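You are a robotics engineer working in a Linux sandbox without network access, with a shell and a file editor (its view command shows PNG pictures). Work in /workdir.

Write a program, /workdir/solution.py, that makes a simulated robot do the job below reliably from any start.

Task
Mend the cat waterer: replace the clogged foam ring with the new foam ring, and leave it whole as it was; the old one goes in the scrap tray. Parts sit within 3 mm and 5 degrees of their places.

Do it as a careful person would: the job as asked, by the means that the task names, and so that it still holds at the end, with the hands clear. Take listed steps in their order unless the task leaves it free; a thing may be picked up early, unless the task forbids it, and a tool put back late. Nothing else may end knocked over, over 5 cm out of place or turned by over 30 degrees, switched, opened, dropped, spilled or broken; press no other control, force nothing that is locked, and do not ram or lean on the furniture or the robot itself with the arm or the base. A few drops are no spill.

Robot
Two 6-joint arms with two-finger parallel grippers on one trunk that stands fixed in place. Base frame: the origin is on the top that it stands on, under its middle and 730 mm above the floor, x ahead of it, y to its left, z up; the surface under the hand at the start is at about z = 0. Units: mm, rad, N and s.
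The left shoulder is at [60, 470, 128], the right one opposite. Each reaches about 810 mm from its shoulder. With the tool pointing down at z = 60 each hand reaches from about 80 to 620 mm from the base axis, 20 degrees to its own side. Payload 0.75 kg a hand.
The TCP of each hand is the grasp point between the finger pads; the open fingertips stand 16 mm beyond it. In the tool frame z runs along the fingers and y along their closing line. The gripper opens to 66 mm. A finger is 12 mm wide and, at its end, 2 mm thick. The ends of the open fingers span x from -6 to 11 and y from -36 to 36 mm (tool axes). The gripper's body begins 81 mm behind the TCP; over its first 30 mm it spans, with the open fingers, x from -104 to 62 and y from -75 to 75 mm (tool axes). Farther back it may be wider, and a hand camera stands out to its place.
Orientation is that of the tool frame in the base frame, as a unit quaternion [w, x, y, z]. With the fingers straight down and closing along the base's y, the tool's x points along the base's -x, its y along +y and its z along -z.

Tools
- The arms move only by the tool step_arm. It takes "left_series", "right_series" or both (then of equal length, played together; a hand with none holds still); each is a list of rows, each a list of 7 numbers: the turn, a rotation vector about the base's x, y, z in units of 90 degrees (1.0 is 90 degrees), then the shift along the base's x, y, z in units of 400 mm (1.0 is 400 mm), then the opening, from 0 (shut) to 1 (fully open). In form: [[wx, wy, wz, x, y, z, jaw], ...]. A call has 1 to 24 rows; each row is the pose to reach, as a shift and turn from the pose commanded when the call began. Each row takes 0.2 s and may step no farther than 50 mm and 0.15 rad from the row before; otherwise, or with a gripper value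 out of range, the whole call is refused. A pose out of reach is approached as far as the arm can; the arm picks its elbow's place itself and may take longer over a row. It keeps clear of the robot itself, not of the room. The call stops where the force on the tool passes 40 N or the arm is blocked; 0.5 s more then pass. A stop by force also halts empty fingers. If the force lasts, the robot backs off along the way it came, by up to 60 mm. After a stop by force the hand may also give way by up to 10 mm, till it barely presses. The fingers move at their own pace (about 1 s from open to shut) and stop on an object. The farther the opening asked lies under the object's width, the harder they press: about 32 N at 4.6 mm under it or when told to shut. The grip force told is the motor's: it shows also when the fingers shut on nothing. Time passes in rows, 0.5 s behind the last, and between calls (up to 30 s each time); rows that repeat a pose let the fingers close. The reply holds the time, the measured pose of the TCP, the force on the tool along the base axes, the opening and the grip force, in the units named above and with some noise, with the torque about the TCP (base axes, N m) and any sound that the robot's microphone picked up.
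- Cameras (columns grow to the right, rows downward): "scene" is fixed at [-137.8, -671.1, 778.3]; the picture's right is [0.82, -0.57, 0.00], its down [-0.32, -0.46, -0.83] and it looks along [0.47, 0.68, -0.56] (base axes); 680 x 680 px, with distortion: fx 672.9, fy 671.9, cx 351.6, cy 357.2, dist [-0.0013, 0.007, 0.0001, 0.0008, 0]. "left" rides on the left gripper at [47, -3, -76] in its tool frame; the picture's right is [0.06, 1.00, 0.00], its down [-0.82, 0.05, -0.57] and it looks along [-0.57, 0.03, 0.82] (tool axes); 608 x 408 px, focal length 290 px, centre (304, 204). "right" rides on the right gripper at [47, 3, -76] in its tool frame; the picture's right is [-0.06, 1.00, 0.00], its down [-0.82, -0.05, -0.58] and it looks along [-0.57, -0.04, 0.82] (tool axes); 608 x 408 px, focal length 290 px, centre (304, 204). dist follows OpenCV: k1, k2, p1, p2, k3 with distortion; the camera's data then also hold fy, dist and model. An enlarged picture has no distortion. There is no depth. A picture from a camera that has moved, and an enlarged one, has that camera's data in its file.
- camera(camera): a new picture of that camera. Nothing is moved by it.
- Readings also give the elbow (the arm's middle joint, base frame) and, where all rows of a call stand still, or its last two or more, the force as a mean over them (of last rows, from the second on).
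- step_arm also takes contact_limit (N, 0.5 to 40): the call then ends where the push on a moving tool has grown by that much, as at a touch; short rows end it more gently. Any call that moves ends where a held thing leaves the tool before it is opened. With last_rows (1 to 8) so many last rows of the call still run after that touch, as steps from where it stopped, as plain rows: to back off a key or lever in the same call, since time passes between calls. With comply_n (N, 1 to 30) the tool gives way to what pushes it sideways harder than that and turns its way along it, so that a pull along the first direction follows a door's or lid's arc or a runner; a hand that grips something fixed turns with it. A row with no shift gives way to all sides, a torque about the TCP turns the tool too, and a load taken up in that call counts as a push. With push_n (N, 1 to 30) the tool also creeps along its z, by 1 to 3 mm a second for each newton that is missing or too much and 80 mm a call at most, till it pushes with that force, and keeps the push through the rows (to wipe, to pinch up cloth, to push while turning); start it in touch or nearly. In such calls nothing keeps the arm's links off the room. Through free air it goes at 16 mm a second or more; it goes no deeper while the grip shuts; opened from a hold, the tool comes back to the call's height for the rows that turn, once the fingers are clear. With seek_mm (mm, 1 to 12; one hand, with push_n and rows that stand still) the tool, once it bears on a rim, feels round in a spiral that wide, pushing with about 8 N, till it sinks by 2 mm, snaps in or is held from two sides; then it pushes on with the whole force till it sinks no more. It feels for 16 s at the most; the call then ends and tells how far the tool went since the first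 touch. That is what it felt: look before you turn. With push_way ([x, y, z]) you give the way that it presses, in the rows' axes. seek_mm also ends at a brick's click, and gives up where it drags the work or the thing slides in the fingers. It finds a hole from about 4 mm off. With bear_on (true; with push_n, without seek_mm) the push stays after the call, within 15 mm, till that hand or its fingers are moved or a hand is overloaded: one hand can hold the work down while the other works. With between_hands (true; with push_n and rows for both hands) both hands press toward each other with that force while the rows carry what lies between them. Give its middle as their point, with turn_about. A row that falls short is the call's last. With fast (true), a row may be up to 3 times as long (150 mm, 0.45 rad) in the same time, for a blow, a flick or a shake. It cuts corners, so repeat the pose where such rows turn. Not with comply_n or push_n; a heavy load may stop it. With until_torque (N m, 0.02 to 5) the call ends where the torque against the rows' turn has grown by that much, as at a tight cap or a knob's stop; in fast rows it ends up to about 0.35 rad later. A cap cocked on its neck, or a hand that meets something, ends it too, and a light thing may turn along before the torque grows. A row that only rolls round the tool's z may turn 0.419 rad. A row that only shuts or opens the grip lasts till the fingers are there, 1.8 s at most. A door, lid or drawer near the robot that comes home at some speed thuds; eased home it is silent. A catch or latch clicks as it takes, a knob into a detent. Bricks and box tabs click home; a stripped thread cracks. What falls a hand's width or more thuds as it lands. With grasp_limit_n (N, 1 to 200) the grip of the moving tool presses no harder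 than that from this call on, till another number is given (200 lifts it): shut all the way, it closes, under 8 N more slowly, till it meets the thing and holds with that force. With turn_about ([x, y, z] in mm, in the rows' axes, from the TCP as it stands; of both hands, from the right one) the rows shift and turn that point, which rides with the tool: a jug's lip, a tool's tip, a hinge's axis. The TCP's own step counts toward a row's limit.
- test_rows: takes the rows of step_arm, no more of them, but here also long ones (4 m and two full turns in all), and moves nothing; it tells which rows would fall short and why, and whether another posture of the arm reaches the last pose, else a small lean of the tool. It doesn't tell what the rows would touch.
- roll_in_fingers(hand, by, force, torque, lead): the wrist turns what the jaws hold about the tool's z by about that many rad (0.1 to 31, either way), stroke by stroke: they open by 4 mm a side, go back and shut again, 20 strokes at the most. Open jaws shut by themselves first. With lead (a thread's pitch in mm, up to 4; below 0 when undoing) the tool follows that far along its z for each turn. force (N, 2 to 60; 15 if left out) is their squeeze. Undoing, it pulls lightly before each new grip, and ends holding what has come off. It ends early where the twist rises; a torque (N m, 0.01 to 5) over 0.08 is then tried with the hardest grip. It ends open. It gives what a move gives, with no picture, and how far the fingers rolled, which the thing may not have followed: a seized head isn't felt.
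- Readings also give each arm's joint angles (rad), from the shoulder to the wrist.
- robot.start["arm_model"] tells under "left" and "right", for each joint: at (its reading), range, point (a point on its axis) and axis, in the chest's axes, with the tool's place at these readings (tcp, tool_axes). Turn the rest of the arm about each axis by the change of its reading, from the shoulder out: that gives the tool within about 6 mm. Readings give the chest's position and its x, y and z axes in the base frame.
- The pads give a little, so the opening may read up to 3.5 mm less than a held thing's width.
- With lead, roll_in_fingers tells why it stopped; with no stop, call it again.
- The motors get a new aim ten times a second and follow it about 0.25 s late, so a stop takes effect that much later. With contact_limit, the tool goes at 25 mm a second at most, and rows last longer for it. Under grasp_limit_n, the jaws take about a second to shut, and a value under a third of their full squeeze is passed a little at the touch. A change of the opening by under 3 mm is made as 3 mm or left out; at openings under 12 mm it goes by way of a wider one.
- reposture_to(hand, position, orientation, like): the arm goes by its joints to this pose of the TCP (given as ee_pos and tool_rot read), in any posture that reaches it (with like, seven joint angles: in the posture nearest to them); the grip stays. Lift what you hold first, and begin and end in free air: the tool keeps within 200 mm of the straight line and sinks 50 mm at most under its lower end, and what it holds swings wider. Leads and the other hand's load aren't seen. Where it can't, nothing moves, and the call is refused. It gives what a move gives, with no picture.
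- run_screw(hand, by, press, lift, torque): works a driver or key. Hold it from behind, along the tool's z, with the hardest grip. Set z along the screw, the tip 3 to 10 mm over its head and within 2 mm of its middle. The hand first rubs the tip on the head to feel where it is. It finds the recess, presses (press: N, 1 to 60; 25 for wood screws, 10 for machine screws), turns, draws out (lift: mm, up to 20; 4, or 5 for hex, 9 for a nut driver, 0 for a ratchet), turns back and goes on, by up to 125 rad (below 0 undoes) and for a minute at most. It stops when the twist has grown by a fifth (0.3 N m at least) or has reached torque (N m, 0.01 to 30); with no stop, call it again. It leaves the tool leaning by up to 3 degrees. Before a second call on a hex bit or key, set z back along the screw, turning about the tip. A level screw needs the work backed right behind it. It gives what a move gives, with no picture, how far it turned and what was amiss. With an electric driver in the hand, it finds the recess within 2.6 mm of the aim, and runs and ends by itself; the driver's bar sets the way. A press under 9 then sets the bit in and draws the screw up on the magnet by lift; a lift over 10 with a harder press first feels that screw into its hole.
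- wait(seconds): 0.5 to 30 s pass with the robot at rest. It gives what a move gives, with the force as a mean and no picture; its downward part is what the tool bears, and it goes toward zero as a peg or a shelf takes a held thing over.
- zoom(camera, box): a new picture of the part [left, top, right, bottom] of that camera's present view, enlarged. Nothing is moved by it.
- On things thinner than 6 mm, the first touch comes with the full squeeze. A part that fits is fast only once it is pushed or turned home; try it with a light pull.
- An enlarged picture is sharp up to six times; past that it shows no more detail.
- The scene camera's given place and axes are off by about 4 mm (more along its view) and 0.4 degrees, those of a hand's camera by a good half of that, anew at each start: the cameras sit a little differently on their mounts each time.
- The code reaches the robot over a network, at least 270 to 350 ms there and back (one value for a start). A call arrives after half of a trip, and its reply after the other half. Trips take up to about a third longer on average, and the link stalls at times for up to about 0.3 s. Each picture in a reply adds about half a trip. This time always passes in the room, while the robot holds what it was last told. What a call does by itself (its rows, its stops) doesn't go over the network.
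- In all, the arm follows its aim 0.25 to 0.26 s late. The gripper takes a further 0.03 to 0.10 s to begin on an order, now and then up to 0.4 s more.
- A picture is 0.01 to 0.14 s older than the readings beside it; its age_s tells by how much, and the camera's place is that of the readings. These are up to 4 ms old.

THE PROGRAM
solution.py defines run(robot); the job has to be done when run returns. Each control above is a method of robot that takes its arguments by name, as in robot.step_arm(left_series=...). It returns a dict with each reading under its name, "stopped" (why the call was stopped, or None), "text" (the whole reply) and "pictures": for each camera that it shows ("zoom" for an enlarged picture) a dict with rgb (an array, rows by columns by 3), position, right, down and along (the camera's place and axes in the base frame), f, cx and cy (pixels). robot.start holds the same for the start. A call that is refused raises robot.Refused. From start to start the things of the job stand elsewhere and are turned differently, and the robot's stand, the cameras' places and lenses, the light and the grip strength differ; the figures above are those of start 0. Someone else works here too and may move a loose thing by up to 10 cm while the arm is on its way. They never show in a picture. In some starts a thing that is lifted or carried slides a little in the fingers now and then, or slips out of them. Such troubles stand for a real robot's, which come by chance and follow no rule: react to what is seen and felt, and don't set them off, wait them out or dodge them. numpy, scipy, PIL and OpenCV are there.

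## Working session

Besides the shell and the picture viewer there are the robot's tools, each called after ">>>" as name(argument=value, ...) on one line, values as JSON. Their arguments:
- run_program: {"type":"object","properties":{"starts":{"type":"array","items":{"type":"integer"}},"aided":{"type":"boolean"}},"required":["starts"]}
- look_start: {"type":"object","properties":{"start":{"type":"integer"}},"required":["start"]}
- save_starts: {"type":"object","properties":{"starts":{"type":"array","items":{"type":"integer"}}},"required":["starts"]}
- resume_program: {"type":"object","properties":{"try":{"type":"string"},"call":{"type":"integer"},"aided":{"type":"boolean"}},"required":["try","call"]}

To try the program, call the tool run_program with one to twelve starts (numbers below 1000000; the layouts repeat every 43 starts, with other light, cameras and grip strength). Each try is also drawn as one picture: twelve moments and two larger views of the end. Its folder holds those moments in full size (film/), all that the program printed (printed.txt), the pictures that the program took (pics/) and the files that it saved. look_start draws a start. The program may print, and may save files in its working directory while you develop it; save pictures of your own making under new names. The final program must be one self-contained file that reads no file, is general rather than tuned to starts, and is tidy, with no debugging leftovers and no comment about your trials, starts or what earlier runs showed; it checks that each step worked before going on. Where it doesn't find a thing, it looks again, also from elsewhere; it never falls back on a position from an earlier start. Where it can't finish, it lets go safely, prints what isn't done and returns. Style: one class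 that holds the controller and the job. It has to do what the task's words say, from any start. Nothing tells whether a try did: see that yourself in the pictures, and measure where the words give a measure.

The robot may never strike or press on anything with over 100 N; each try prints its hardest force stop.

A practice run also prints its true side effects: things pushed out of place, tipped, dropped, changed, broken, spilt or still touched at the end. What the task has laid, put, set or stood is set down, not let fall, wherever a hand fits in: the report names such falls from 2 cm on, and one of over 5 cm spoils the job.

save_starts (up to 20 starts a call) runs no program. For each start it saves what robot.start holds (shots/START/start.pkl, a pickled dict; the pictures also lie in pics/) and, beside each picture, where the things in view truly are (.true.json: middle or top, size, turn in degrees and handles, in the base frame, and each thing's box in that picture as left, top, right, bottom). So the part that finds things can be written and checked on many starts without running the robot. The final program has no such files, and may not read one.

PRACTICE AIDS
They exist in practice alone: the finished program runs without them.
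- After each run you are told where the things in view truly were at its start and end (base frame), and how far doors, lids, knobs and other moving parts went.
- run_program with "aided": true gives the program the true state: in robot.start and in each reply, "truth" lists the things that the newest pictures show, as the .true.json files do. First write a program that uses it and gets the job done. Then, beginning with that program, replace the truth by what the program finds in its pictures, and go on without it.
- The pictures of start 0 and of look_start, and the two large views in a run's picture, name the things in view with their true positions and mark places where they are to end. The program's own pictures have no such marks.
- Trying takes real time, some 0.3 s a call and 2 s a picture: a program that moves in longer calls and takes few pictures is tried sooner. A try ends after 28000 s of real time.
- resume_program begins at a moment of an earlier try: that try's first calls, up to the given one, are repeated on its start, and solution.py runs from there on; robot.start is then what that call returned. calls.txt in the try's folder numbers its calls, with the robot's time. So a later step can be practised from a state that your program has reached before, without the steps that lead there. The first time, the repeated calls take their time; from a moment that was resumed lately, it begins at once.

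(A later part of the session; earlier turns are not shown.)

```bash
cd /workdir && cat src/e_job.py
```

```text
# ---------------------------------------------------------------- the controller and the job

BOARD = 9.0                                             # height of the project board's top
REACH = 525.0                                           # how far from its shoulder a hand works with the fingers down
UPRIGHT = 14 * DEG                                      # a part that leans more has fallen over
MOST_LEAN = 55 * DEG                                    # a hand that leans more comes too near the bench
LIGHT, FIRM = 1, 200                                    # limits of the grip on foam and on the other parts, N
GOOD = 0.40                                             # a fit counts if the picture bears out this share of it
SURE = 0.60                                             # the same, for a part that may lie anyhow
LEVEL = [9, 9, 3, 0.7 * DEG, 0.7 * DEG, 8 * DEG]        # how far off the pose of a standing thing may be
ROUGHLY = [9, 9, 12, 2.8 * DEG, 2.8 * DEG, 8 * DEG]     # the same, seen from an arm that isn't calibrated
TIPPED = [9, 9, 12, 5 * DEG, 5 * DEG, 8 * DEG]          # that of a thing that rests on an edge
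FALLEN = [9, 9, 9, 12 * DEG, 12 * DEG, 12 * DEG]        # that of a thing that has fallen over
IN_HAND = [6, 2, 5, 1.5 * DEG, 4 * DEG, 8 * DEG]        # and that of a thing between the fingers
FLOOR_X, FLOOR_Y = np.arange(0, 560, 5.0), np.arange(-200, 700, 5.0)


class WatererRepair:
    """Controls both arms and mends the waterer. A try at one step that has to be begun anew raises
    InterruptedError; what ends the job raises RuntimeError."""

    def __init__(self, robot):
        self.robot, self.sounds = robot, ""
        self.left, self.right = self.arms = [make_arm(name, robot.start) for name in ("left", "right")]
        self.read(robot.start)
        for arm in self.arms:
            arm.aim, arm.rest = arm.q, arm.pose
        self.parts = list(make_parts())
        self.basin, self.pump, self.old_ring, self.new_ring = self.parts[:4]
        self.riser, self.tray, self.carbon, self.lid, self.flower = self.parts[4:]
        self.stack = [part for part in self.parts if part is not self.new_ring]
        self.push_fits = [self.pump, self.riser, self.flower]
        self.scrap = self.clutter = self.bearing = None
        self.retrying = False

    # ------------------------------------------------------------ moving

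    def read(self, reply):
        self.sounds += "".join(told for told in reply.get("text", "").splitlines() if told.startswith("heard"))
        for arm in self.arms if "left_ee_pos" in reply else ():
            arm.q = solve(arm, told_pose(reply, arm.name), np.array(reply[arm.name + "_joint angles"])[JOINTS])
            arm.pose = forward(arm, arm.q + arm.skew)[0]
            arm.gap, arm.force = reply[arm.name + "_finger_gap"], np.array(reply[arm.name + "_force"])

    def send(self, arm, aims, **options):
        """Plays joint aims as rows of step_arm, and lets the arm come to rest. Tells why it was stopped, if it was."""
        queue = [arm.aim]
        for aim in aims + aims[-1:] * 2:
            step = between(forward(arm, queue[-1])[0], forward(arm, aim)[0])
            queue += list(np.linspace(queue[-1], aim, int(max(norm(step[:3]) / 45, norm(step[3:]) / 0.13)) + 2)[1:])
        for first in range(0, len(queue) - 1, 24):
            chunk = queue[first:first + 25]
            poses = [forward(arm, aim)[0] for aim in chunk]
            steps = [between(poses[0], pose) for pose in poses[1:]]
            rows = [np.r_[step[3:] / (np.pi / 2), step[:3] / 400, arm.jaw].tolist() for step in steps]
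            reply = self.robot.step_arm(**{arm.name + "_series": rows}, **options)
            self.read(reply)
            stopped, short = reply["stopped"], "out of reach" in reply["text"]
            arm.aim = arm.q if stopped or short else chunk[-1]
            for other in self.arms:
                if f"({other.name} hand)" in (stopped or ""):
                    other.aim = other.q
            if short:
                raise InterruptedError(f"The {arm.name} hand fell short of its aim")
            if stopped:
                break
        if arm.holds and "left the tool" in (stopped or ""):
            self.read(self.robot.wait(seconds=1.5))     # if it has, the fingers shut
        if arm.holds and arm.gap < arm.gripped - (14 if arm.holds.soft else 7):
            self.note_slip(arm)
        return stopped

    def note_slip(self, arm):
        """Takes it that what the hand held stands below it, in the waterer or on the bench."""
        part, arm.holds = arm.holds, None
        part.pose = stood(part, arm.pose @ arm.held, BOARD)
        if norm(between(part.pose, self.basin.pose)[:2]) < 20:
            part.pose = self.basin.pose
            self.stack += [part] * (part not in self.stack)
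        raise InterruptedError(f"The {part.name} slipped from the fingers")

    def move(self, arm, *goals, step=30, **options):
        """Leads the tool straight through these poses, step mm a row. Tells why it was stopped, if it was."""
        poses = [arm.pose]
        for goal in goals:
            start, way = poses[-1], between(poses[-1], goal)
            count = int(np.ceil(max(norm(way[:3]) / step, norm(way[3:]) / 0.09) - 1e-6))
            poses += [moved(start, way[:3] * i / count, way[3:] * i / count) for i in range(1, count + 1)]
        before, (aims, way) = arm.q, plan(arm, poses[1:] or poses)
        stopped = self.send(arm, aims, **options)
        if not stopped:
            anchor(arm, before, way)
        return stopped

    def travel(self, arm, goal, level=BOARD + 180, step=30):
        """Takes the tool to a pose: up to a safe level, across and down. A wide turn goes by the wrist's middle."""
        way, route = between(arm.pose, goal), []
        if norm(way[:2]) > 20 or norm(way[3:]) > 30 * DEG:
            route = [within_reach(arm, at_height(pose, max(level, pose[2, 3]))) for pose in (arm.pose, goal)]
        if norm(way[3:]) > 100 * DEG:
            middle = (route[0] + route[1])[:3, 3] / 2
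            route.insert(1, hand_pose(middle, outward(arm, middle)))
        if self.move(arm, *route, goal, step=step):
            raise InterruptedError(f"The {arm.name} hand met something on its way")

    def rise(self, arm, level, pose=None):
        """Raises the tool to a level, over this pose or else over the one that it has."""
        pose = arm.pose if pose is None else pose
        self.move(arm, within_reach(arm, at_height(pose, max(level, pose[2, 3]))), step=10)

    def settle(self, arm, goal, within=1.0, **options):
        for _ in range(4):
            miss = between(arm.pose, goal)
            if norm(miss[:2]) < within and abs(miss[2]) < 3 * within and norm(miss[3:]) < within * DEG:
                return
            self.move(arm, goal, step=8, **options)

    def lower(self, arm, goal, beyond, limit=6, slack=2.0):
        """Lowers the tool to a pose, or a little beyond, till it touches. Gives the height left above the pose."""
        for _ in range(4):
            before = arm.pose[2, 3]
            stopped = self.move(arm, moved(goal, (0, 0, -beyond)), step=3.5, contact_limit=limit)
            if arm.pose[2, 3] < goal[2, 3] + slack or stopped and arm.pose[2, 3] > before - 1:
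                break
        return arm.pose[2, 3] - goal[2, 3]

    def load(self, arm, rest, force):
        """Bends the soft arm from the joint angles rest so that the tool pulls up, or presses down, with this force."""
        bend, band = forward(arm, rest)[1][2] * force / STIFFNESS, play(arm, rest)
        return self.send(arm, list(np.linspace(arm.aim, rest + bend + np.clip(3 * bend, -band, band), 5)[1:]))

    def bear(self, arm, force):
        """Shifts the aim till a tool that is held fast reads this downward push, and none to the side."""
        for _ in range(3):
            excess = arm.force - [0, 0, force]
            if norm(excess) > 4:
                self.send(arm, [arm.aim + 0.6 * (excess @ forward(arm, arm.q)[1][:3]) / STIFFNESS])

    def set_jaw(self, arm, gap, **options):
        arm.jaw = min(1.0, gap / 66)
        self.send(arm, [arm.aim], **options)

    # ------------------------------------------------------------ seeing

    def picture(self, camera):
        reply = self.robot.camera(camera=camera)
        self.read(reply)
        return make_view(reply["pictures"][camera])

    def look(self, arm, masked=True):
        """A view from a hand's camera, in true base axes and with the fingers masked."""
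        view = self.picture(arm.name)
        arm.q = solve(arm, view.pose @ inv(arm.camera), arm.q)      # the arm settles a little after its last reading
        arm.pose = forward(arm, arm.q + arm.skew)[0]
        view.pose = arm.pose @ frame(arm.mount) @ arm.camera
        for side in (-1, 1) if masked else ():
            hull = cv2.convexHull(project(view, placed(arm.pose, finger(side, arm.gap, 75))).round().astype(np.int32))
            cv2.fillConvexPoly(view.free, hull, 0)
            cv2.polylines(view.free, [hull], True, 0, 8)
        return view

    def align_camera(self, arm):
        """Works out from the fingertips in its picture where the camera sits on its mount."""
        view = self.look(arm, masked=False)
        seen, quality = locate(view, fingertips(arm.gap), arm.pose, 8, [4, 4, 9, 1e-4, 1e-4, 1e-4])
        if quality > GOOD:
            arm.mount = arm.mount + between(seen, arm.pose)[:3] @ arm.pose[:3, :3]
        return quality > GOOD

    def beside(self, *parts):
        """The other parts that may hide some of these."""
        return [(other.solids, other.pose) for other in self.parts if other not in parts and other.pose is not None
                and norm(other.pose[:2, 3] - parts[0].pose[:2, 3]) < 60]

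    def note_waterer(self, pose):
        for part in self.stack:
            part.pose = pose

    def sight_waterer(self, view, reach):
        """Finds the waterer in a view, within reach of where it was, and notes its pose. Tells whether it was there."""
        core = [member for member in self.stack if member in (self.basin, self.pump, self.riser)]
        shape = joined(self.stack if len(core) > 1 else core)       # without the pump, a ring may stand anywhere
        whole, quality = locate(view, shape, frame(self.basin.pose[:3, 3]), reach, LEVEL)
        if self.riser not in self.stack:                            # a pump that was torn loose may be off its place
            core = [self.basin]
        spread = [2, 2, 0.3, 0.1 * DEG, 0.1 * DEG, 0.1 * DEG] if self.lid in self.stack else LEVEL
        others = [(member.solids, whole) for member in self.stack if member not in core]
        pose, alone = refine(view, joined(core), whole, spread, others, (4, 3, 2, 1.5))
        found = quality > GOOD or alone > GOOD and len(core) == 1
        if found:
            self.note_waterer(whole)
            self.basin.pose = pose
        return found

    def sight(self, view, part, reach):
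        """Finds a part in a view, within reach of where it was, and notes its pose. Tells whether it was there."""
        guess, least = part.pose, GOOD
        if part in self.stack and self.sight_waterer(view, reach):
            if part is self.basin:
                return True
            guess, reach = frame(part.pose[:3, 3]), 40 if self.stack == [self.basin, part] else 3
        elif part in self.stack:        # what lies under it may be askew
            reach, least = 15, SURE
        pose, quality = locate_loose(view, part, guess, reach, LEVEL if tilt(guess) < UPRIGHT else FALLEN,
                                     self.beside(part))
        if quality > least:
            part.pose = pose
        return quality > least

    def sight_fallen(self, view, part):
        """Finds a part that has fallen on the bench, or on or into the waterer. Tells whether it was there."""
        if part is self.basin or part in self.stack[:-1]:
            return False
        place, centre = placed(part.pose, np.array([0, 0, part.grip])), self.basin.pose[:3, 3]
        places = [(np.r_[place[:2], BOARD - 3], 135)]
        if norm((place - centre)[:2]) < 160:
            floors = (70,) if self.tray in self.stack and part is not self.tray else (6, 35, 65)
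            places += [(centre + [0, 0, floor], 80) for floor in floors]
        pose, quality = locate_fallen(view, part, places, [other for other in self.parts if other is not part])
        if quality > SURE:
            part.pose, self.stack = pose, [other for other in self.stack if other is not part]
        return quality > SURE

    def clearance(self, pose, gap, but=None):
        """How near the hand at this pose comes to the scrap tray and to all parts but one."""
        things = [(part.solids, part.pose) for part in self.parts if part is not but and part.pose is not None]
        points, least = placed(pose, hand_points(gap)), np.inf
        for solids, place in things + [([(0, 75, 0, 5)], self.scrap)] * (self.scrap is not None):
            x, y, z = placed(inv(place), points).T
            for r0, r1, z0, z1 in solids:
                least = min(least, np.max([r0 - np.hypot(x, y), np.hypot(x, y) - r1, z - z1, z0 - 20 - z], 0).min())
        return least

    def roomiest(self, poses, part):
        """Of these poses of the hand at a part, the first that has room enough, or else the one with the most."""
        return max(poses, key=lambda pose: min(12, round(self.clearance(pose, part.opening, part))))

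    def above(self, part, rise, back=0.0, aside=0.0, arm=None):
        """A pose of the tool over the grip on a part, from which its camera sees the part."""
        pos = placed(part.pose, np.array([0, 0, part.grip])) + [-back, aside, rise]
        if part in self.stack:
            pos[2] = max(pos[2], part.pose[2, 3] + self.stack[-1].top + 25)
        while part not in self.stack and self.clearance(hand_pose(pos), 66, part) < 10:
            pos[2] += 10
        return within_reach(arm or self.left, hand_pose(pos, np.arctan2(-aside, back)))

    def find(self, arm, part):
        """Looks for a part where it was, then from other places and at any slant, then all over the bench."""
        for lost in False, True:
            if lost and part in self.stack:
                self.note_waterer(self.discover(joined(self.stack), 0, 0.3))
            elif lost:
                part.pose = self.discover(part, part.foot, GOOD)
            for rise, back, aside in (90, 40, 0), (170, 70, 0), (170, 110, 110), (170, 110, -110), (190, 170, 0):
                self.travel(arm, self.above(part, rise, back, aside, arm))
                view = self.look(arm)
                if self.sight(view, part, 15) or self.sight(view, part, 135):
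                    return
                if rise > 90 and self.sight_fallen(view, part):
                    return
        raise RuntimeError(f"the {part.name} was not found")

    def discover_scrap_tray(self, views=()):
        for view in itertools.chain(views, self.overviews()):
< truncated lines 265-418 >
...6, 43, 6):
            self.load(arm, rest, force)
            if arm.pose[2, 3] > start + 14:
                break
            if self.right.force[2] < 12:        # a jolt has made the other hand give way
                self.bear_down()
        if arm.pose[2, 3] < start + 14 or not self.gauge(arm):
            self.bear(arm, 0)
            self.release(arm)
            raise InterruptedError(f"The {part.name} did not come loose")

    def unseen(self, arm):
        """How far the pump may hang below the part in the hand: the riser tube can draw it out, and hides it."""
        return self.riser.foot - self.pump.foot if arm.holds is self.riser else 0

    def note_pump(self):
        """From now on, takes the riser tube and the pump on it as one part."""
        both = joined([self.pump, self.riser])
        vars(self.riser).update(edges=both.edges, solids=both.solids, walls=both.walls, foot=self.pump.foot)
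        self.stack.remove(self.pump)
        self.parts.remove(self.pump)

    def clear_level(self, arm):
        """The height of the tool at which what it holds passes over everything."""
        hangs = arm.pose[2, 3] - lowest(arm.holds, arm.pose @ arm.held) + self.unseen(arm) / 2
        return BOARD + (136 if self.riser in self.stack else 100) + hangs

    def grasp(self, arm, part):
        """Grips a part that has just been found, and lifts it clear."""
        fast = part in self.stack and part in self.push_fits
        if fast:
            self.hold_down()
        for _ in range(3):
            before, grip = part.pose, self.grip_on(arm, part)
            hover = at_height(grip, self.above(part, 45)[2, 3])
            self.travel(arm, hover, max(arm.pose[2, 3], hover[2, 3]))
            if not self.sight(self.look(arm), part, 15):
                raise InterruptedError(f"The {part.name} is no longer where it was")
            if norm(between(before, part.pose)[:3]) < 5:
                break
        goal, arm.jaw = self.grip_on(arm, part), part.opening / 66
        self.settle(arm, at_height(goal, hover[2, 3] - 16), 1.5)
        if self.lower(arm, goal, 0, limit=8) > 3:
            raise InterruptedError(f"The fingers met something on their way round the {part.name}")
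        self.settle(arm, goal, 1.3)
        self.set_jaw(arm, 0, grasp_limit_n=LIGHT if part.soft else FIRM)
        if not -6 < part.width - arm.gap < (0.6 * part.width if part.soft or tilt(part.pose) > UPRIGHT else 6):
            raise InterruptedError(f"The grip on the {part.name} failed")
        arm.holds, arm.held, arm.gripped = part, inv(arm.pose) @ part.pose, arm.gap
        if fast:
            self.pull_loose(part)
        if part in self.stack:
            self.stack.remove(part)
            part.heading = heading(part.pose) - askew(part)
            if self.riser in self.stack and tilt(part.pose) > 4 * DEG:      # a cocked disc would drag the tube along
                goal = frame(self.basin.pose[:3, 3], (0, 0, part.heading)) @ inv(arm.held)
                goal = at_height(goal, arm.pose[2, 3] + 5)
                self.move(arm, goal, step=2, contact_limit=10)
        self.rise(arm, self.clear_level(arm), moved(goal, (0, 0, 25)))
        self.let_up()

    def stand_up(self, arm, part):
        """Takes a part that has fallen over and sets it down as nearly upright as the wrist can turn it."""
        self.grasp(arm, part)
        lean = np.arctan2(-arm.pose[2, 0], -arm.pose[2, 2])
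        lean = min(MOST_LEAN, lean + tilt(part.pose))
        place = np.r_[self.free_spot(part, [self.left, arm])[:2, 3], BOARD]
        yaws = outward(arm, place) + np.radians([30, -30, 60, -60, 90, -90])
        hands = [resting(part, hand_pose(place, yaw, lean) @ arm.held, place) @ inv(arm.held) for yaw in yaws]
        self.set_down(arm, self.roomiest(hands, part) @ arm.held)

    def nearest(self, part):
        """The left arm if it reaches a part with the fingers down, else the nearer one."""
        return min(self.arms, key=lambda arm: max(distance(arm, part.pose), REACH + 15))

    def take(self, part):
        """Finds a part, stands it up or brings it nearer if need be, and lifts it with the left hand."""
        for _ in range(6):
            arm = self.nearest(part)
            arm.jaw = 1.0
            self.make_way_for(arm)
            self.find(arm, part)
            if arm is not self.nearest(part):
                continue
            if tilt(part.pose) > UPRIGHT:
                print(f"The {part.name} has fallen over.")
                self.stand_up(arm, part)
                continue
            near = distance(self.left, part.pose) < REACH + 15
            self.grasp(arm, part)
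            if near:
                return
            self.put_aside(arm)
        raise InterruptedError(f"The {part.name} does not stand within reach")

    def gauge(self, arm):
        """Measures how the part sits between the fingers."""
        shape = squashed(arm.holds, arm.gap, arm.held[1, :3]) if arm.holds.soft else arm.holds
        pose, quality = locate_loose(self.look(arm), shape, arm.pose @ arm.held, 8, IN_HAND)
        if quality > GOOD:
            arm.held = inv(arm.pose) @ pose
        return quality > GOOD

    def release(self, arm):
        """Opens the fingers and draws them straight up, clear of the part."""
        part, arm.holds = arm.holds, None
        part.pose = arm.pose @ arm.held
        self.set_jaw(arm, part.opening)
        self.rise(arm, self.above(part, 55)[2, 3])
        arm.jaw = 1.0

    def set_down(self, arm, spot):
        """Lowers the part in the hand to this pose till it touches, lets go, and looks where it has come to rest."""
        part, unseen = arm.holds, self.unseen(arm)
        self.travel(arm, moved(spot @ inv(arm.held), (0, 0, 30 + unseen)), self.clear_level(arm), step=25)
        self.gauge(arm)
        goal = spot @ inv(arm.held)
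        self.move(arm, moved(goal, (0, 0, 9 + unseen)), step=5)
        left = self.lower(arm, goal, 7 if part.soft else 18, slack=4)      # a foam ring's touch is too soft to feel
        if unseen and left > unseen - 16:
            self.note_pump()
        elif left > 12:
            self.clutter[np.abs(FLOOR_X - goal[0, 3]).argmin(), np.abs(FLOOR_Y - goal[1, 3]).argmin()] += 500
            raise InterruptedError(f"Something lies under the {part.name}")
        self.release(arm)
        if tilt(part.pose) > UPRIGHT:
            part.pose = stood(part, part.pose, lowest(part, part.pose))
        if tilt(spot) > DEG or not self.sight(self.look(arm), part, 15):
            self.find(arm, part)

    def stand_at(self, arm, spot):
        """Stands the part in the hand on a spot, turned as it is or as leaves the hand room."""
        turns = heading(arm.pose @ arm.held) + np.radians([0, 30, -30, 60, -60])
        hands = [spot @ frame(turn=(0, 0, turn)) @ inv(arm.held) for turn in turns]
        self.set_down(arm, self.roomiest(hands, arm.holds) @ arm.held)

    def put_aside(self, arm):
        spot = self.free_spot(arm.holds, [self.left, arm])
        if tilt(arm.pose @ arm.held) < 2 * UPRIGHT:
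            return self.stand_at(arm, spot)
        self.set_down(arm, resting(arm.holds, arm.pose @ arm.held, np.r_[spot[:2, 3], BOARD]))

    def push_home(self, most):
        """Presses down harder and harder, till a snap is heard, the fingers slide or the push reaches most."""
        arm, rest, start = self.left, self.left.q, self.left.pose[2, 3]
        for force in range(5, 51, 5):
            if "snap" in self.sounds or arm.pose[2, 3] < start - 8 or arm.force[2] > most:
                break
            if self.load(arm, rest, -force):
                break
        self.bear(arm, 0)

    def press(self, part):
        """Presses a part onto its seat with the fingertips on its top."""
        arm = self.left
        top = frame((0, 0, part.top))
        off = between(self.basin.pose @ top, part.pose @ top)[:3] * [1, 1, 0]
        goal = moved(self.basin.pose @ top @ hand_pose((PAD, 0, 16)), off)
        arm.jaw = 0.0 if part in self.push_fits else (part.width - 10) / 66
        self.travel(arm, moved(goal, (0, 0, 35)))
        self.settle(arm, moved(goal, (0, 0, 25)), 1.5)
        self.lower(arm, goal, 4)
        if part in self.push_fits:
            self.push_home(31)
        self.move(arm, moved(goal, (0, 0, 40)), step=10)
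        arm.jaw = 1.0

    def sits(self, part):
        """Looks whether a part of the waterer is in its place."""
        self.find(self.left, part)
        middle = frame((0, 0, (part.foot + part.top) / 2))
        off = inv(self.basin.pose @ middle) @ part.pose @ middle
        return norm(off[:2, 3]) < 2.6 and off[2, 3] < 2.6 and tilt(off) < 3 * DEG

    def insert(self, seat):
        """Lowers the part in the hand onto its seat. Tells whether it got there without catching."""
        arm, part = self.left, self.left.holds
        entry = (122 if self.riser in self.stack else 51) + 7 - part.foot
        self.travel(arm, moved(seat @ inv(arm.held), (0, 0, entry + 8)), self.clear_level(arm), step=25)
        self.gauge(arm)
        goal = seat @ inv(arm.held)
        self.settle(arm, moved(goal, (0, 0, entry)), 0.7)
        self.sounds = ""
        if part in self.push_fits or part.soft:
            guided = self.pump in self.stack or self.riser in self.stack
            return self.lower(arm, goal, 6, slack=4) < 8 and (guided or norm(between(arm.pose, goal)[:2]) < 2.5)
        if self.lower(arm, moved(goal, (0, 0, 2)), 0) > 3:
            return False
        self.settle(arm, moved(goal, (0, 0, 0.5)), 0.6, contact_limit=10)      # pressed down, a loose disc would shift
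        return True

    def put_in(self, part):
        """Puts the part in the hand in its place in the waterer, and checks that it sits there."""
        seat = self.basin.pose @ frame(turn=(0, 0, (part.heading or 0) - heading(self.basin.pose)))
        if part in (self.carbon, self.lid):
            seat = moved(seat, between(seat, self.stack[-1].pose)[:3] * [0.3, 0.3, 0])
        if part is self.riser and self.pump not in self.stack:      # the pump has to pass through the ring
            seat = moved(seat, between(seat, self.new_ring.pose)[:3] * [1, 1, 0])
        if not any(self.insert(moved(seat, (x, y, 0))) for x, y in ((0, 0), (0, 0), (-1, 0.7), (0, -1.2), (1, 0.7))):
            raise InterruptedError(f"The {part.name} catches above its place")
        if part in self.push_fits:
            self.push_home(25)
        self.stack.append(part)
        self.release(self.left)
        for pressed in False, True:
            if self.sits(part) and (part not in self.push_fits or "snap" in self.sounds):
                return
            if not pressed:
                self.press(part)
        raise InterruptedError(f"The {part.name} is not in its place")

    # ------------------------------------------------------------ the job

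    def take_off(self, part):
        if self.left.holds is None:
            self.take(part)
        self.put_aside(self.left)

    def is_scrapped(self):
        return self.old_ring not in self.stack and norm(between(self.old_ring.pose, self.scrap)[:2]) < 30

    def scrap_old_ring(self):
        if self.left.holds:
            self.put_aside(self.left)
        self.find_scrap_tray()
        self.take(self.old_ring)
        self.stand_at(self.left, at_height(self.scrap, BOARD + 4 - self.old_ring.foot))
        self.find_scrap_tray()
        if not self.is_scrapped():
            raise InterruptedError("The clogged foam ring is not in the scrap tray")

    def put_on(self, part):
        if part in self.stack:
            self.take(part)
        for arm in self.arms:
            if arm.holds:
                self.put_aside(arm)
        if part in (self.pump, self.new_ring) or self.retrying:
            self.make_way_for(self.left)
            self.find(self.left, self.stack[-1])
        self.take(part)
        self.put_in(part)
        if abs(askew(part)) > 4.5 * DEG and not self.retrying:
            raise InterruptedError(f"The {part.name} has turned as it was let go")

    def seat_pump(self):
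        """The pull on the riser tube can tear the pump loose too, with a third pop. It is then fitted anew."""
        if self.pump in self.parts:
            if self.pump not in self.stack or self.sounds.count("pop") > 2 or not self.sits(self.pump):
                self.put_on(self.pump)

    def withdraw(self):
        """Opens the empty hands and raises both, so that a step can begin anew."""
        for arm in self.arms:
            if arm is self.right and self.bearing is not None:
                self.let_up()
            elif arm.holds:
                self.rise(arm, self.clear_level(arm))
            else:
                self.set_jaw(arm, arm.gap + 20)
                self.rise(arm, BOARD + 180)
                arm.jaw = 1.0

    def attempt(self, step, *parts):
        for count in range(6):
            self.retrying = count > 0
            try:
                if self.retrying:
                    self.withdraw()
                return step(*parts)
            except (InterruptedError, self.robot.Refused) as trouble:
                print(f"{trouble}.")
        raise RuntimeError("a step failed again and again")

    def go_to_rest(self):
        for arm in self.arms:
            if arm.holds:
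                self.put_aside(arm)
            self.travel(arm, arm.rest)

    def give_up(self):
        """Lets go of what the hands hold, on a free spot or else right below them, and raises them."""
        for arm in self.arms:
            with contextlib.suppress(RuntimeError, InterruptedError, self.robot.Refused):
                self.withdraw()
                if arm.holds:
                    self.put_aside(arm)
            with contextlib.suppress(InterruptedError, self.robot.Refused):
                if arm.holds:
                    self.lower(arm, at_height(arm.pose, BOARD), 0)
                    self.release(arm)
        with contextlib.suppress(RuntimeError):
            self.attempt(self.go_to_rest)

    def mend(self):
        above_ring = self.parts[4:]
        steps = [("find the things", self.survey)]
        steps += [(f"take off the {part.name}", self.take_off, part) for part in reversed(above_ring)]
        steps += [("put the clogged foam ring in the scrap tray", self.scrap_old_ring)]
        steps += [("see that the pump sits", self.seat_pump)]
        steps += [(f"put on the {part.name}", self.put_on, part) for part in [self.new_ring] + above_ring]
        steps += [("take the hands clear", self.go_to_rest)]
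        try:
            while steps:
                self.attempt(*steps[0][1:])
                steps.pop(0)
            print("The waterer is mended.")
        except RuntimeError as reason:
            print(f"Stopped, since {reason}. Not done:", "; ".join(step[0] for step in steps) + ".")
            self.give_up()


def run(robot):
    WatererRepair(robot).mend()
```

```bash
cd /workdir && sed -n 262,422p src/e_job.py
```

```text
    def discover_scrap_tray(self, views=()):
        for view in itertools.chain(views, self.overviews()):
            pose = locate_scrap_tray(view)
            if pose is not None:
                return pose
        raise RuntimeError("the scrap tray was not found")

    def find_scrap_tray(self):
        """Looks down on the scrap tray where it was, then from other places, then all over the bench."""
        for back, aside in (60, 0), (170, 0), (130, 120), (130, -120):
            self.travel(self.left, within_reach(self.left, hand_pose(self.scrap[:3, 3] + [-back, aside, 250])))
            pose = locate_scrap_tray(self.look(self.left))
            if pose is not None:
                break
        self.scrap = self.discover_scrap_tray() if pose is None else pose

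    def calibrate(self, arm, stations, doubt):
        """Looks at the waterer from these poses relative to it, and works out the offsets of the arm's joints.
        Gives the views, in the corrected axes."""
        views, sights, place, aligned = [], [], np.r_[self.basin.pose[:2, 3], BOARD], False
        for station in stations:
            self.travel(arm, moved(station, self.basin.pose[:3, 3]))
            aligned = aligned or self.align_camera(arm)
            view = self.look(arm)
            views.append((view, arm.q))
            guess = frame(self.basin.pose[:3, 3])
            pose, quality = locate(view, joined(self.stack), guess, 45 if sights else 135, ROUGHLY)
            if quality > GOOD and aligned:
                if not sights and norm(pose[:2, 3] - place[:2]) > 45:       # it has been moved
                    place, doubt = np.r_[pose[:2, 3], BOARD], 30
                sights.append((arm.q, inv(arm.pose) @ pose))
                arm.skew, found = fit_skew(arm, sights, place, [doubt, doubt, 0.5])
                arm.pose = forward(arm, arm.q + arm.skew)[0]
                if arm is self.left:
                    self.note_waterer(frame(found))
        if len(sights) < 2:
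            raise InterruptedError(f"The {arm.name} hand's camera did not see the waterer well")
        for view, q in views:
            view.pose = forward(arm, q + arm.skew)[0] @ frame(arm.mount) @ arm.camera
        return [view for view, _ in views]

    def overviews(self):
        """Views of the whole bench: from the scene camera, with the arms out of its way, then from the left hand."""
        for arm in self.arms:
            if norm(between(arm.pose, arm.rest)[:3]) > 40:
                self.travel(arm, arm.rest)
        yield self.picture("scene")
        for x, y in (250, 250), (220, 100), (250, 450), (110, 200), (380, 330):
            self.travel(self.left, hand_pose((x, y, 330)))
            yield self.look(self.left)

    def discover(self, shape, foot, least):
        """Searches the whole bench for a standing thing."""
        for view in self.overviews():
            spread = LEVEL if view.f > 400 else ROUGHLY
            pose, quality = locate(view, shape, frame((280, 130, BOARD - foot)), 400, spread)
            if quality > least:
                return pose
        raise RuntimeError(f"the {shape.name} was not found")

    def survey(self):
        """Finds the things, calibrates both arms on the waterer and maps where the bench is bare."""
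        self.note_waterer(frame(self.discover(joined(self.stack), 0, 0.25)[:3, 3]))
        self.new_ring.pose = self.discover(self.new_ring, self.new_ring.foot, GOOD)
        views = self.calibrate(self.left, [hand_pose((-80, 20, 250)), hand_pose((-40, 210, 320)),
                                           hand_pose((-290, 50, 340)), hand_pose((-30, 0, 180))], 8)
        self.scrap = self.discover_scrap_tray(views[1:])
        self.clutter = map_clutter(views, self.basin.pose)
        self.make_way_for(self.right)
        self.calibrate(self.right, [hand_pose((-70, -190, 230), 70 * DEG, 10 * DEG),
                                    hand_pose((-60, -130, 170), 65 * DEG, 30 * DEG)], 1)
        self.make_way_for(self.left)

    def make_way_for(self, arm):
        """Takes the other hand to where it waits."""
        if arm is self.left:
            other, goal = self.right, hand_pose((-50, -330, 230), 85 * DEG, 30 * DEG)
        else:
            other, goal = self.left, hand_pose((-80, 150, 300))
        other.jaw, goal = 1.0, moved(goal, self.basin.pose[:3, 3])
        if norm(between(other.pose, goal)[:3]) > 40:
            self.travel(other, goal)

    # ------------------------------------------------------------ handling

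    def free_spot(self, part, arms):
        """A bare place for a part that these arms reach, leaving room for the bigger parts still to come off."""
        spots = grid(FLOOR_X, FLOOR_Y)
        taken = [(other.pose[:2, 3], other.room) for other in self.parts
                 if other is self.basin or other not in self.stack + [part] and other.pose is not None]
        taken += [(self.scrap[:2, 3], 70), (np.zeros(2), 70)] + [(arm.points[0, :2], 110) for arm in self.arms]
        ranges = np.array([norm(spots - arm.points[0, :2], axis=1) for arm in arms])
        usable = (ranges.max(0) < REACH) & (ranges.min(0) > 200)
        later = [other for other in self.stack[1:] if other.room > part.room and self.old_ring in self.stack]
        for each in sorted(later, key=lambda other: -other.room) + [part]:
            room = np.min([norm(spots - place, axis=1) - size for place, size in taken], axis=0) - each.room
            disc = cv2.getStructuringElement(cv2.MORPH_ELLIPSE, (2 * int(each.room / 5) + 3,) * 2).astype(np.float32)
            rough = cv2.filter2D(self.clutter, -1, disc).ravel()
            cost = rough + 5 * np.maximum(0, 18 - room) + 0.2 * norm(spots - taken[0][0], axis=1)
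            spot = spots[np.where(usable & (room > 0), cost, 1e6 - room + 1e6 * ~usable).argmin()]
            taken.append((spot, each.room))
        return frame((*spot, BOARD - part.foot))

    def grip_on(self, arm, part):
        """The tool's pose on a part: along its axis if it stands, leaning out if it stands far off, and across it
        if it has fallen over."""
        beyond = distance(arm, part.pose) - REACH
        if tilt(part.pose) < UPRIGHT and beyond > 15:
            point, lean = placed(part.pose, np.array([0, 0, part.grip])), np.arcsin(min(0.6, beyond / HAND))
            grips = [hand_pose(point, outward(arm, point) + yaw * DEG, lean) for yaw in (0, 20, -20, 40, -40)]
        elif tilt(part.pose) < UPRIGHT:
            yaws = part.twist + np.radians([0] if part in self.stack else [0, -45, 45, -90, 90, -135])
            yaws = [yaw for yaw in yaws if abs(yaw + heading(part.pose)) < 115 * DEG]
            grips = [part.pose @ hand_pose((0, 0, part.grip), yaw) for yaw in yaws]
        else:
            heights = [min(part.grip, part.top - (14 if part.soft else 8))] + [90, 72, 56] * (part is self.riser)
            points = placed(part.pose, np.outer(heights, [0, 0, 1]))
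            points[:, 2] = np.maximum(points[:, 2], lowest(part, part.pose) + 20)
            ahead = outward(arm, points[0])
            off = (np.arctan2(part.pose[1, 2], part.pose[0, 2]) - ahead + np.pi) % (2 * np.pi) - np.pi
            yaw = ahead + np.clip(off, -160 * DEG, 160 * DEG)
            leans = np.clip(MOST_LEAN - tilt(part.pose), -35 * DEG, 0), 0
            grips = [hand_pose(point, yaw, lean) for lean in leans for point in points]
        return self.roomiest([grip @ frame((-PAD, 0, 0)) for grip in grips], part)

    def hold_down(self):
        """Bears down on the waterer with the right hand's shut fingers: on the steel top, else on the basin's rim."""
        arm, centre = self.right, self.basin.pose[:3, 3]
        radius, height, back = (37, 73.5, 0) if self.lid in self.stack else (80, 69.5, 14)
        yaw = outward(arm, centre) + 25 * DEG       # a straight wrist would lock
        goal = frame(centre, (0, 0, yaw)) @ hand_pose((-radius, 0, height), 0, 66 * DEG)
        goal = goal @ frame((-PAD - 4.6 - 0.19 * back, 0, back - 16))
        self.set_jaw(arm, 0, grasp_limit_n=FIRM)
        self.move(arm, moved(goal, (-60 * np.cos(yaw), -60 * np.sin(yaw), 70)), moved(goal, (0, 0, 30)))
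        self.settle(arm, moved(goal, (0, 0, 14)), 2)
        if abs(self.lower(arm, goal, 10, slack=5)) > 7:
            raise InterruptedError("The right hand did not come to rest on the waterer")
        self.bearing = arm.q
        self.bear_down()

    def bear_down(self):
        force = 28 if self.lid in self.stack else 24
        self.load(self.right, self.bearing, 10 - force)
        self.bear(self.right, force)

    def let_up(self):
        if self.bearing is not None:
            rest, self.bearing = self.bearing, None
            self.load(self.right, rest, 0)
            self.move(self.right, moved(self.right.pose, (0, 0, 20)), step=5)
            self.make_way_for(self.left)

    def pull_loose(self, part):
        """Pulls harder and harder till the hand rises, and checks that the part has come along."""
        arm, rest, start = self.left, self.left.q, self.left.pose[2, 3]
        for force in range(6, 43, 6):
            self.load(arm, rest, force)
            if arm.pose[2, 3] > start + 14:
                break
            if self.right.force[2] < 12:        # a jolt has made the other hand give way
```

```bash
cd /workdir && cat src/c_vision.py
```

```text
# ---------------------------------------------------------------- pictures

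def make_view(picture):
    """A picture with its camera's pose, and a mask of the pixels that count."""
    rgb = np.ascontiguousarray(picture["rgb"], np.uint8)
    pose = frame_of_axes(picture["position"], [picture["right"], picture["down"], picture["along"]])
    return SimpleNamespace(rgb=rgb, pose=pose, f=float(picture["f"]), maps={},
                           centre=np.array([picture["cx"], picture["cy"]]) - 0.5,
                           free=np.ones(rgb.shape[:2], np.float32))


def project(view, points):
    local = (points - view.pose[:3, 3]) @ view.pose[:3, :3]
    return local[..., :2] / np.maximum(local[..., 2:], 1.0) * view.f + view.centre


def sample(image, pixels):
    """The values of an image at these pixels; zero outside it."""
    flat = np.clip(pixels, -9, 9999).reshape(-1, 2).astype(np.float32)
    values = cv2.remap(image, np.resize(flat, (len(flat) // 1000 + 1, 1000, 2)), None, cv2.INTER_LINEAR)
    return values.reshape(-1, *image.shape[2:])[:len(flat)].reshape(pixels.shape[:-1] + image.shape[2:])


def slopes(view, blur):
    """The structure tensor of the picture's colours, relative to the brightness around."""
    if blur not in view.maps:
        smooth = cv2.GaussianBlur(view.rgb.astype(np.float32), (0, 0), blur)
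        dx, dy = (cv2.Sobel(smooth, -1, i, 1 - i, scale=blur / 8) for i in (1, 0))
        gain = view.free / (cv2.GaussianBlur(smooth.mean(2), (0, 0), 8) + 30) ** 2
        view.maps[blur] = np.dstack([(dx * dx).mean(2), (dx * dy).mean(2), (dy * dy).mean(2)]) * gain[..., None]
    return view.maps[blur]


def contrast(view, pixels, normals, blur):
    """How strongly the colour changes across these normals."""
    tensor, nx, ny = sample(slopes(view, blur), pixels), normals[..., 0], normals[..., 1]
    across = tensor[..., 0] * nx * nx + 2 * tensor[..., 1] * nx * ny + tensor[..., 2] * ny * ny
    along = tensor[..., 0] + tensor[..., 2] - across
    return np.sqrt(np.maximum(across - 2 * along, 0))


def colour_mask(view, name):
    """The pixels of this colour. Pale colours also count where the picture is overexposed."""
    if name not in view.maps:
        hue, width, least = COLOURS[name]
        hsv = cv2.cvtColor(cv2.GaussianBlur(view.rgb, (0, 0), 0.8).astype(np.float32) / 255, cv2.COLOR_RGB2HSV)
        near = np.abs((hsv[..., 0] - hue + 180) % 360 - 180) < width
        washed_out = (hsv[..., 2] > 0.92) & (least < 0.38)
        view.maps[name] = (near & (hsv[..., 1] > least) & (hsv[..., 2] > 0.08) | washed_out) * view.free
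    return view.maps[name]


def hidden(solids, points, eye):
    """Which points these solid rings hide from the eye."""
    ray, out = eye - points, np.zeros(len(points), bool)
    rise = np.where(np.abs(ray[:, 2]) < 1e-6, 1e-6, ray[:, 2])
    nearest = -(points[:, :2] * ray[:, :2]).sum(1) / ((ray[:, :2] ** 2).sum(1) + 1e-9)
    for r0, r1, z0, z1 in solids:
        ends = np.sort((np.array([[z0 + 0.6], [z1 - 0.6]]) - points[:, 2]) / rise, axis=0).clip(0, 1)
        a, b, c = (norm(points[:, :2] + ray[:, :2] * s[:, None], axis=1) for s in (*ends, nearest.clip(*ends)))
        out |= (ends[1] > ends[0]) & (c < r1 - 0.3) & (np.maximum(a, b) > r0 + 0.3)
    return out


def outline(view, shape, pose, edges, others=()):
    """Of these edges and the shape's walls, the points that nothing hides, and their normals in the picture."""
    eye = placed(inv(pose), view.pose[:3, 3])
    for r, z0, z1 in shape.walls if edges is not shape.pattern else ():
        side = np.arccos(min(1, r / (norm(eye[:2]) + 1e-6)))
        for a in np.arctan2(eye[1], eye[0]) + np.array([side, -side] if side > 0.5 else []):
            x, y = r * np.cos(a), r * np.sin(a)
            edges = np.vstack([edges, line((x, y, z0), (x, y, z1), int(z1 - z0) // 3)])
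    edges = edges[~hidden(shape.solids, edges[:, :3], eye)]
    for solids, place in others:
        local = inv(place)
        edges = edges[~hidden(solids, placed(local @ pose, edges[:, :3]), placed(local, view.pose[:3, 3]))]
    points = edges[:, :3]
    way = project(view, placed(pose, points + 0.1 * edges[:, 3:])) - project(view, placed(pose, points))
    return points, way[:, ::-1] * [-1, 1] / (norm(way, axis=1, keepdims=True) + 1e-9)


def without(view, parts):
    """The same view, in which the edges of these parts don't count."""
    free = view.free.copy()
    for part in parts:
        others = [(other.solids, other.pose) for other in parts if other is not part]
        points, _ = outline(view, part, part.pose, np.vstack([part.edges, part.pattern]), others)
        for pixel in project(view, placed(part.pose, points)).clip(-99, 9999).round().astype(int).tolist():
            cv2.circle(free, pixel, 3, 0, -1)
    return SimpleNamespace(**{**vars(view), "free": free, "maps": {}})


def search(view, shape, pose, shifts, others, blur):
    """The shift of a pose at which the shape's plain edges and colours fit best, and how well."""
    points, normals = outline(view, shape, pose, shape.edges, others)
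    score = np.ones(len(shifts))
    for name, spots in shape.tints:
        pixels = project(view, placed(pose, spots) + shifts[:, None])
        share = sample(colour_mask(view, name), pixels).sum(1) / (sample(view.free, pixels).sum(1) + 1)
        score *= np.minimum(1, 2 * share)
    keep, thin = score > 0.3, slice(None, None, len(points) // 200 + 1)
    if not keep.any() or len(points) < 8:
        return 0.0, pose
    pixels = project(view, placed(pose, points[thin]) + shifts[keep, None])
    strength, seen = contrast(view, pixels, normals[thin], blur), sample(view.free, pixels).sum(1)
    score = score[keep] * (strength / (strength + 0.03)).sum(1) / (seen + 0.25 * pixels.shape[1])
    return score.max(), moved(pose, shifts[keep][score.argmax()])


def align_pattern(view, shape, pose, others):
    """The pose turned about its axis, by the least angle, till its slots, spokes or petals fit."""
    def score(turned):
        points, normals = outline(view, shape, turned, shape.pattern, others)
        pixels = project(view, placed(turned, points))[:, None] + normals[:, None] * span(1.5, 0.75)[:, None]
        strength = contrast(view, pixels, normals[:, None], 0.8)
        return (strength / (strength + 0.05)).sum() / (sample(view.free, pixels).sum() + 25)
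    return max((pose @ frame(turn=(0, 0, a)) for a in span(np.pi / shape.fold, DEG)), key=score)


def match(view, shape, pose, reach, others):
    """For each edge point in sight, how far off along its normal the picture shows an edge, and how clearly."""
    points, normals = outline(view, shape, pose, np.vstack([shape.edges, shape.pattern]), others)
    pixels = project(view, placed(pose, points))
    seen = sample(view.free, pixels) > 0.99
    points, normals, pixels, steps = points[seen], normals[seen], pixels[seen], span(reach + 0.5, 0.5)
    strength = contrast(view, pixels[:, None] + normals[:, None] * steps[:, None], normals[:, None], 0.8)
    before, here, after = strength[:, :-2], strength[:, 1:-1], strength[:, 2:]
    clear = ((here >= before) & (here > after) & (here > 0.006)) * here / (here + 0.02)
    best = np.arange(len(points)), (clear * np.exp(-(steps[1:-1] / reach) ** 2)).argmax(1)
    bend = np.minimum(before[best] - 2 * here[best] + after[best], -1e-9)
    off = steps[1:-1][best[1]] + np.clip(0.25 * (before[best] - after[best]) / bend, -0.5, 0.5)
    return points, normals, off, clear[best]


def refine(view, shape, pose, spread, others=(), reaches=(5, 3, 2, 1.5), prior=None):
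    """Fits a pose to the picture's edges; spread tells how far (mm, rad) it may be off its prior.
    Gives the pose and the share of the outline that the picture bears out."""
    middle = frame((0, 0, shape.edges[:, 2].mean()))
    pose, prior = pose @ middle, (pose if prior is None else prior) @ middle
    spread, quality = np.array(spread, float), 0.0
    for reach in reaches:
        points, normals, off, clear = match(view, shape, pose @ inv(middle), reach, others)
        if len(points) < 20:
            return pose @ inv(middle), 0.0
        points = points - middle[:3, 3]

        def across(candidate):
            return (project(view, placed(candidate, points)) * normals).sum(1)
        target = across(pose) + off
        nudges = np.diag([0.1, 0.1, 0.1, 1e-3, 1e-3, 1e-3])
        slope = np.array([(across(moved(pose, n[:3], n[3:])) - across(pose)) / n.sum() for n in nudges]).T
        for _ in range(5):
            miss = target - across(pose)
            weight = clear ** 2 / (1 + (4 * miss / reach) ** 2) * min(1, 150 / len(points))
            step = np.linalg.solve(slope.T * weight @ slope + np.diag(spread ** -2),
                                   slope.T * weight @ miss + between(pose, prior) / spread ** 2)
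            pose = moved(pose, step[:3], step[3:])
        quality = (np.minimum(1, 2 * clear) * np.exp(-(miss / 0.8) ** 2)).sum() / (len(points) + 10)
    return pose @ inv(middle), quality


def scan(view, shape, guess, reach, rise, others, blur=1.6):
    """Searches within reach of a guess, tile by tile, since the outline changes with the line of sight."""
    step = 1.4 * blur * norm(placed(guess, shape.edges[:, :3]).mean(0) - view.pose[:3, 3]) / view.f
    count = int(np.ceil(reach / 45))
    tiles = (np.arange(count) * 2 + 1 - count) * reach / count
    shifts = grid(span(reach / count, step), span(reach / count, step), span(rise, 2 * step))
    return [search(view, shape, moved(guess, tile), shifts, others, blur) for tile in grid(tiles, tiles, [0])]


def best_of(finds, count):
    return [pose for score, pose in sorted(finds, key=lambda find: -find[0])[:count] if score > 0]


def locate(view, shape, guess, reach, spread, others=()):
    """The pose of a shape within reach of a guess, and the share of its outline that the picture bears out."""
    middle = frame((0, 0, shape.edges[:, 2].mean()))

    def fit(pose, reaches):
        pose = align_pattern(view, shape, pose, others) if shape.fold else pose
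        turn = frame(turn=(0, 0, heading(inv(guess) @ pose)))
        prior = moved(guess @ turn, between(guess @ middle, pose @ middle)[:3] * [1, 1, 0])
        return refine(view, shape, pose, spread, others, reaches, prior)
    fits = [fit(pose, (5, 3, 2, 1.5)) for pose in best_of(scan(view, shape, guess, reach, spread[2], others), 3)]
    best, quality = max(fits + [(guess, 0.0)], key=lambda found: found[1])
    for _ in range(4):      # circles one within another mislead the fit, so it is also begun nearer, farther and tipped
        if not 0.2 < quality < 0.85:
            break
        ray, before = (best @ middle - view.pose)[:3, 3], quality
        tip = ray * [1, 1, 0] / norm(ray[:2]) * spread[4]
        nudges = [np.r_[ray * 0.02, 0, 0, 0], np.r_[0, 0, 0, np.cross(tip, [0, 0, 1])], np.r_[0, 0, 0, tip]]
        for nudge in [sign * nudge for nudge in nudges for sign in (-1, 1)] + [np.zeros(6)]:
            start = moved(best @ middle, nudge[:3], nudge[3:]) @ inv(middle)
            best, quality = max((best, quality), fit(start, (2.5, 2, 1.5)), key=lambda found: found[1])
        if quality < before + 0.01:
            break
    return best, quality


def locate_loose(view, shape, guess, reach, spread, others=()):
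    """Locates a shape that may also have tipped, or lie higher or lower than it should."""
    pose, quality = locate(view, shape, guess, reach, spread, others)
    if quality < 0.6:
        other, rival = locate(view, shape, guess, reach, TIPPED, others)
        if rival > quality + 0.08:
            return other, rival
    return pose, quality


def locate_fallen(view, part, places, known):
    """Locates a part that may lie at any slant, within reach of one of these places and at about its height.
    What the known parts hide of it, and what the picture doesn't show, counts against a fit."""
    view, others = without(view, known), [(other.solids, other.pose) for other in known]
    turns = [np.zeros(3)] + [slant * DEG * np.array([np.cos(a), np.sin(a), 0]) for slant in part.slants
                             for a in span(np.pi, 0.3 / np.sin(slant * DEG))[1:]]
    fits, edges = [(part.pose, 0.0)], np.vstack([part.edges, part.pattern])
    for place, reach in places:
        guesses = [resting(part, frame(turn=turn), place) for turn in turns]
        finds = [find for guess in guesses for find in scan(view, part, guess, reach, 0, others, 2.2)]
        for guess in best_of(finds, 6):
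            pose, quality = locate(view, part, guess, 4, FALLEN, others)
            shown = sample(view.free, project(view, placed(pose, outline(view, part, pose, edges, others)[0]))).sum()
            fits.append((pose, quality * np.sqrt(shown / len(outline(view, part, pose, edges)[0]))))
    return max(fits, key=lambda found: found[1])


def locate_scrap_tray(view):
    """The pose of the red tray's rim, or None."""
    xs, ys = np.arange(-100, 800, 2.0), np.arange(-500, 900, 2.0)
    red = sample(colour_mask(view, "red"), project(view, grid(xs, ys, [30]))).reshape(len(xs), -1) > 0.5
    red = cv2.morphologyEx(red.astype(np.uint8), cv2.MORPH_CLOSE, np.ones((5, 5)))
    best, pose = 0.8, None
    for blob in cv2.findContours(red, cv2.RETR_EXTERNAL, cv2.CHAIN_APPROX_SIMPLE)[0]:
        (j, i), size, _ = cv2.minAreaRect(blob)
        short, long = 2 * min(size), 2 * max(size)
        fill = 4 * cv2.contourArea(cv2.convexHull(blob)) / (short * long + 1)
        if 85 < short < 145 and 105 < long < 165 and fill > best:
            best, pose = fill, frame((xs[0] + 2 * i, ys[0] + 2 * j, 30))
    return pose


def map_clutter(views, waterer):
    """For each cell of the bench, how far the views show it as other than bare and even: 0 to 1."""
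    cells, total, count = grid(FLOOR_X, FLOOR_Y, [BOARD / 2]), 0.1, 0.1
    for view in views:
        pixels, tensor = project(view, cells), slopes(view, 1.6)
        behind = hidden([(0, 95, 0, 85), (0, 35, 0, 145)], cells - waterer[:3, 3], (view.pose - waterer)[:3, 3])
        seen = sample(view.free, pixels) * ~behind
        total = total + seen * np.clip(np.sqrt(sample(tensor[..., 0] + tensor[..., 2], pixels)) / 0.03 - 0.7, 0, 1)
        count = count + seen
    return (total / count).reshape(len(FLOOR_X), -1).astype(np.float32)
```

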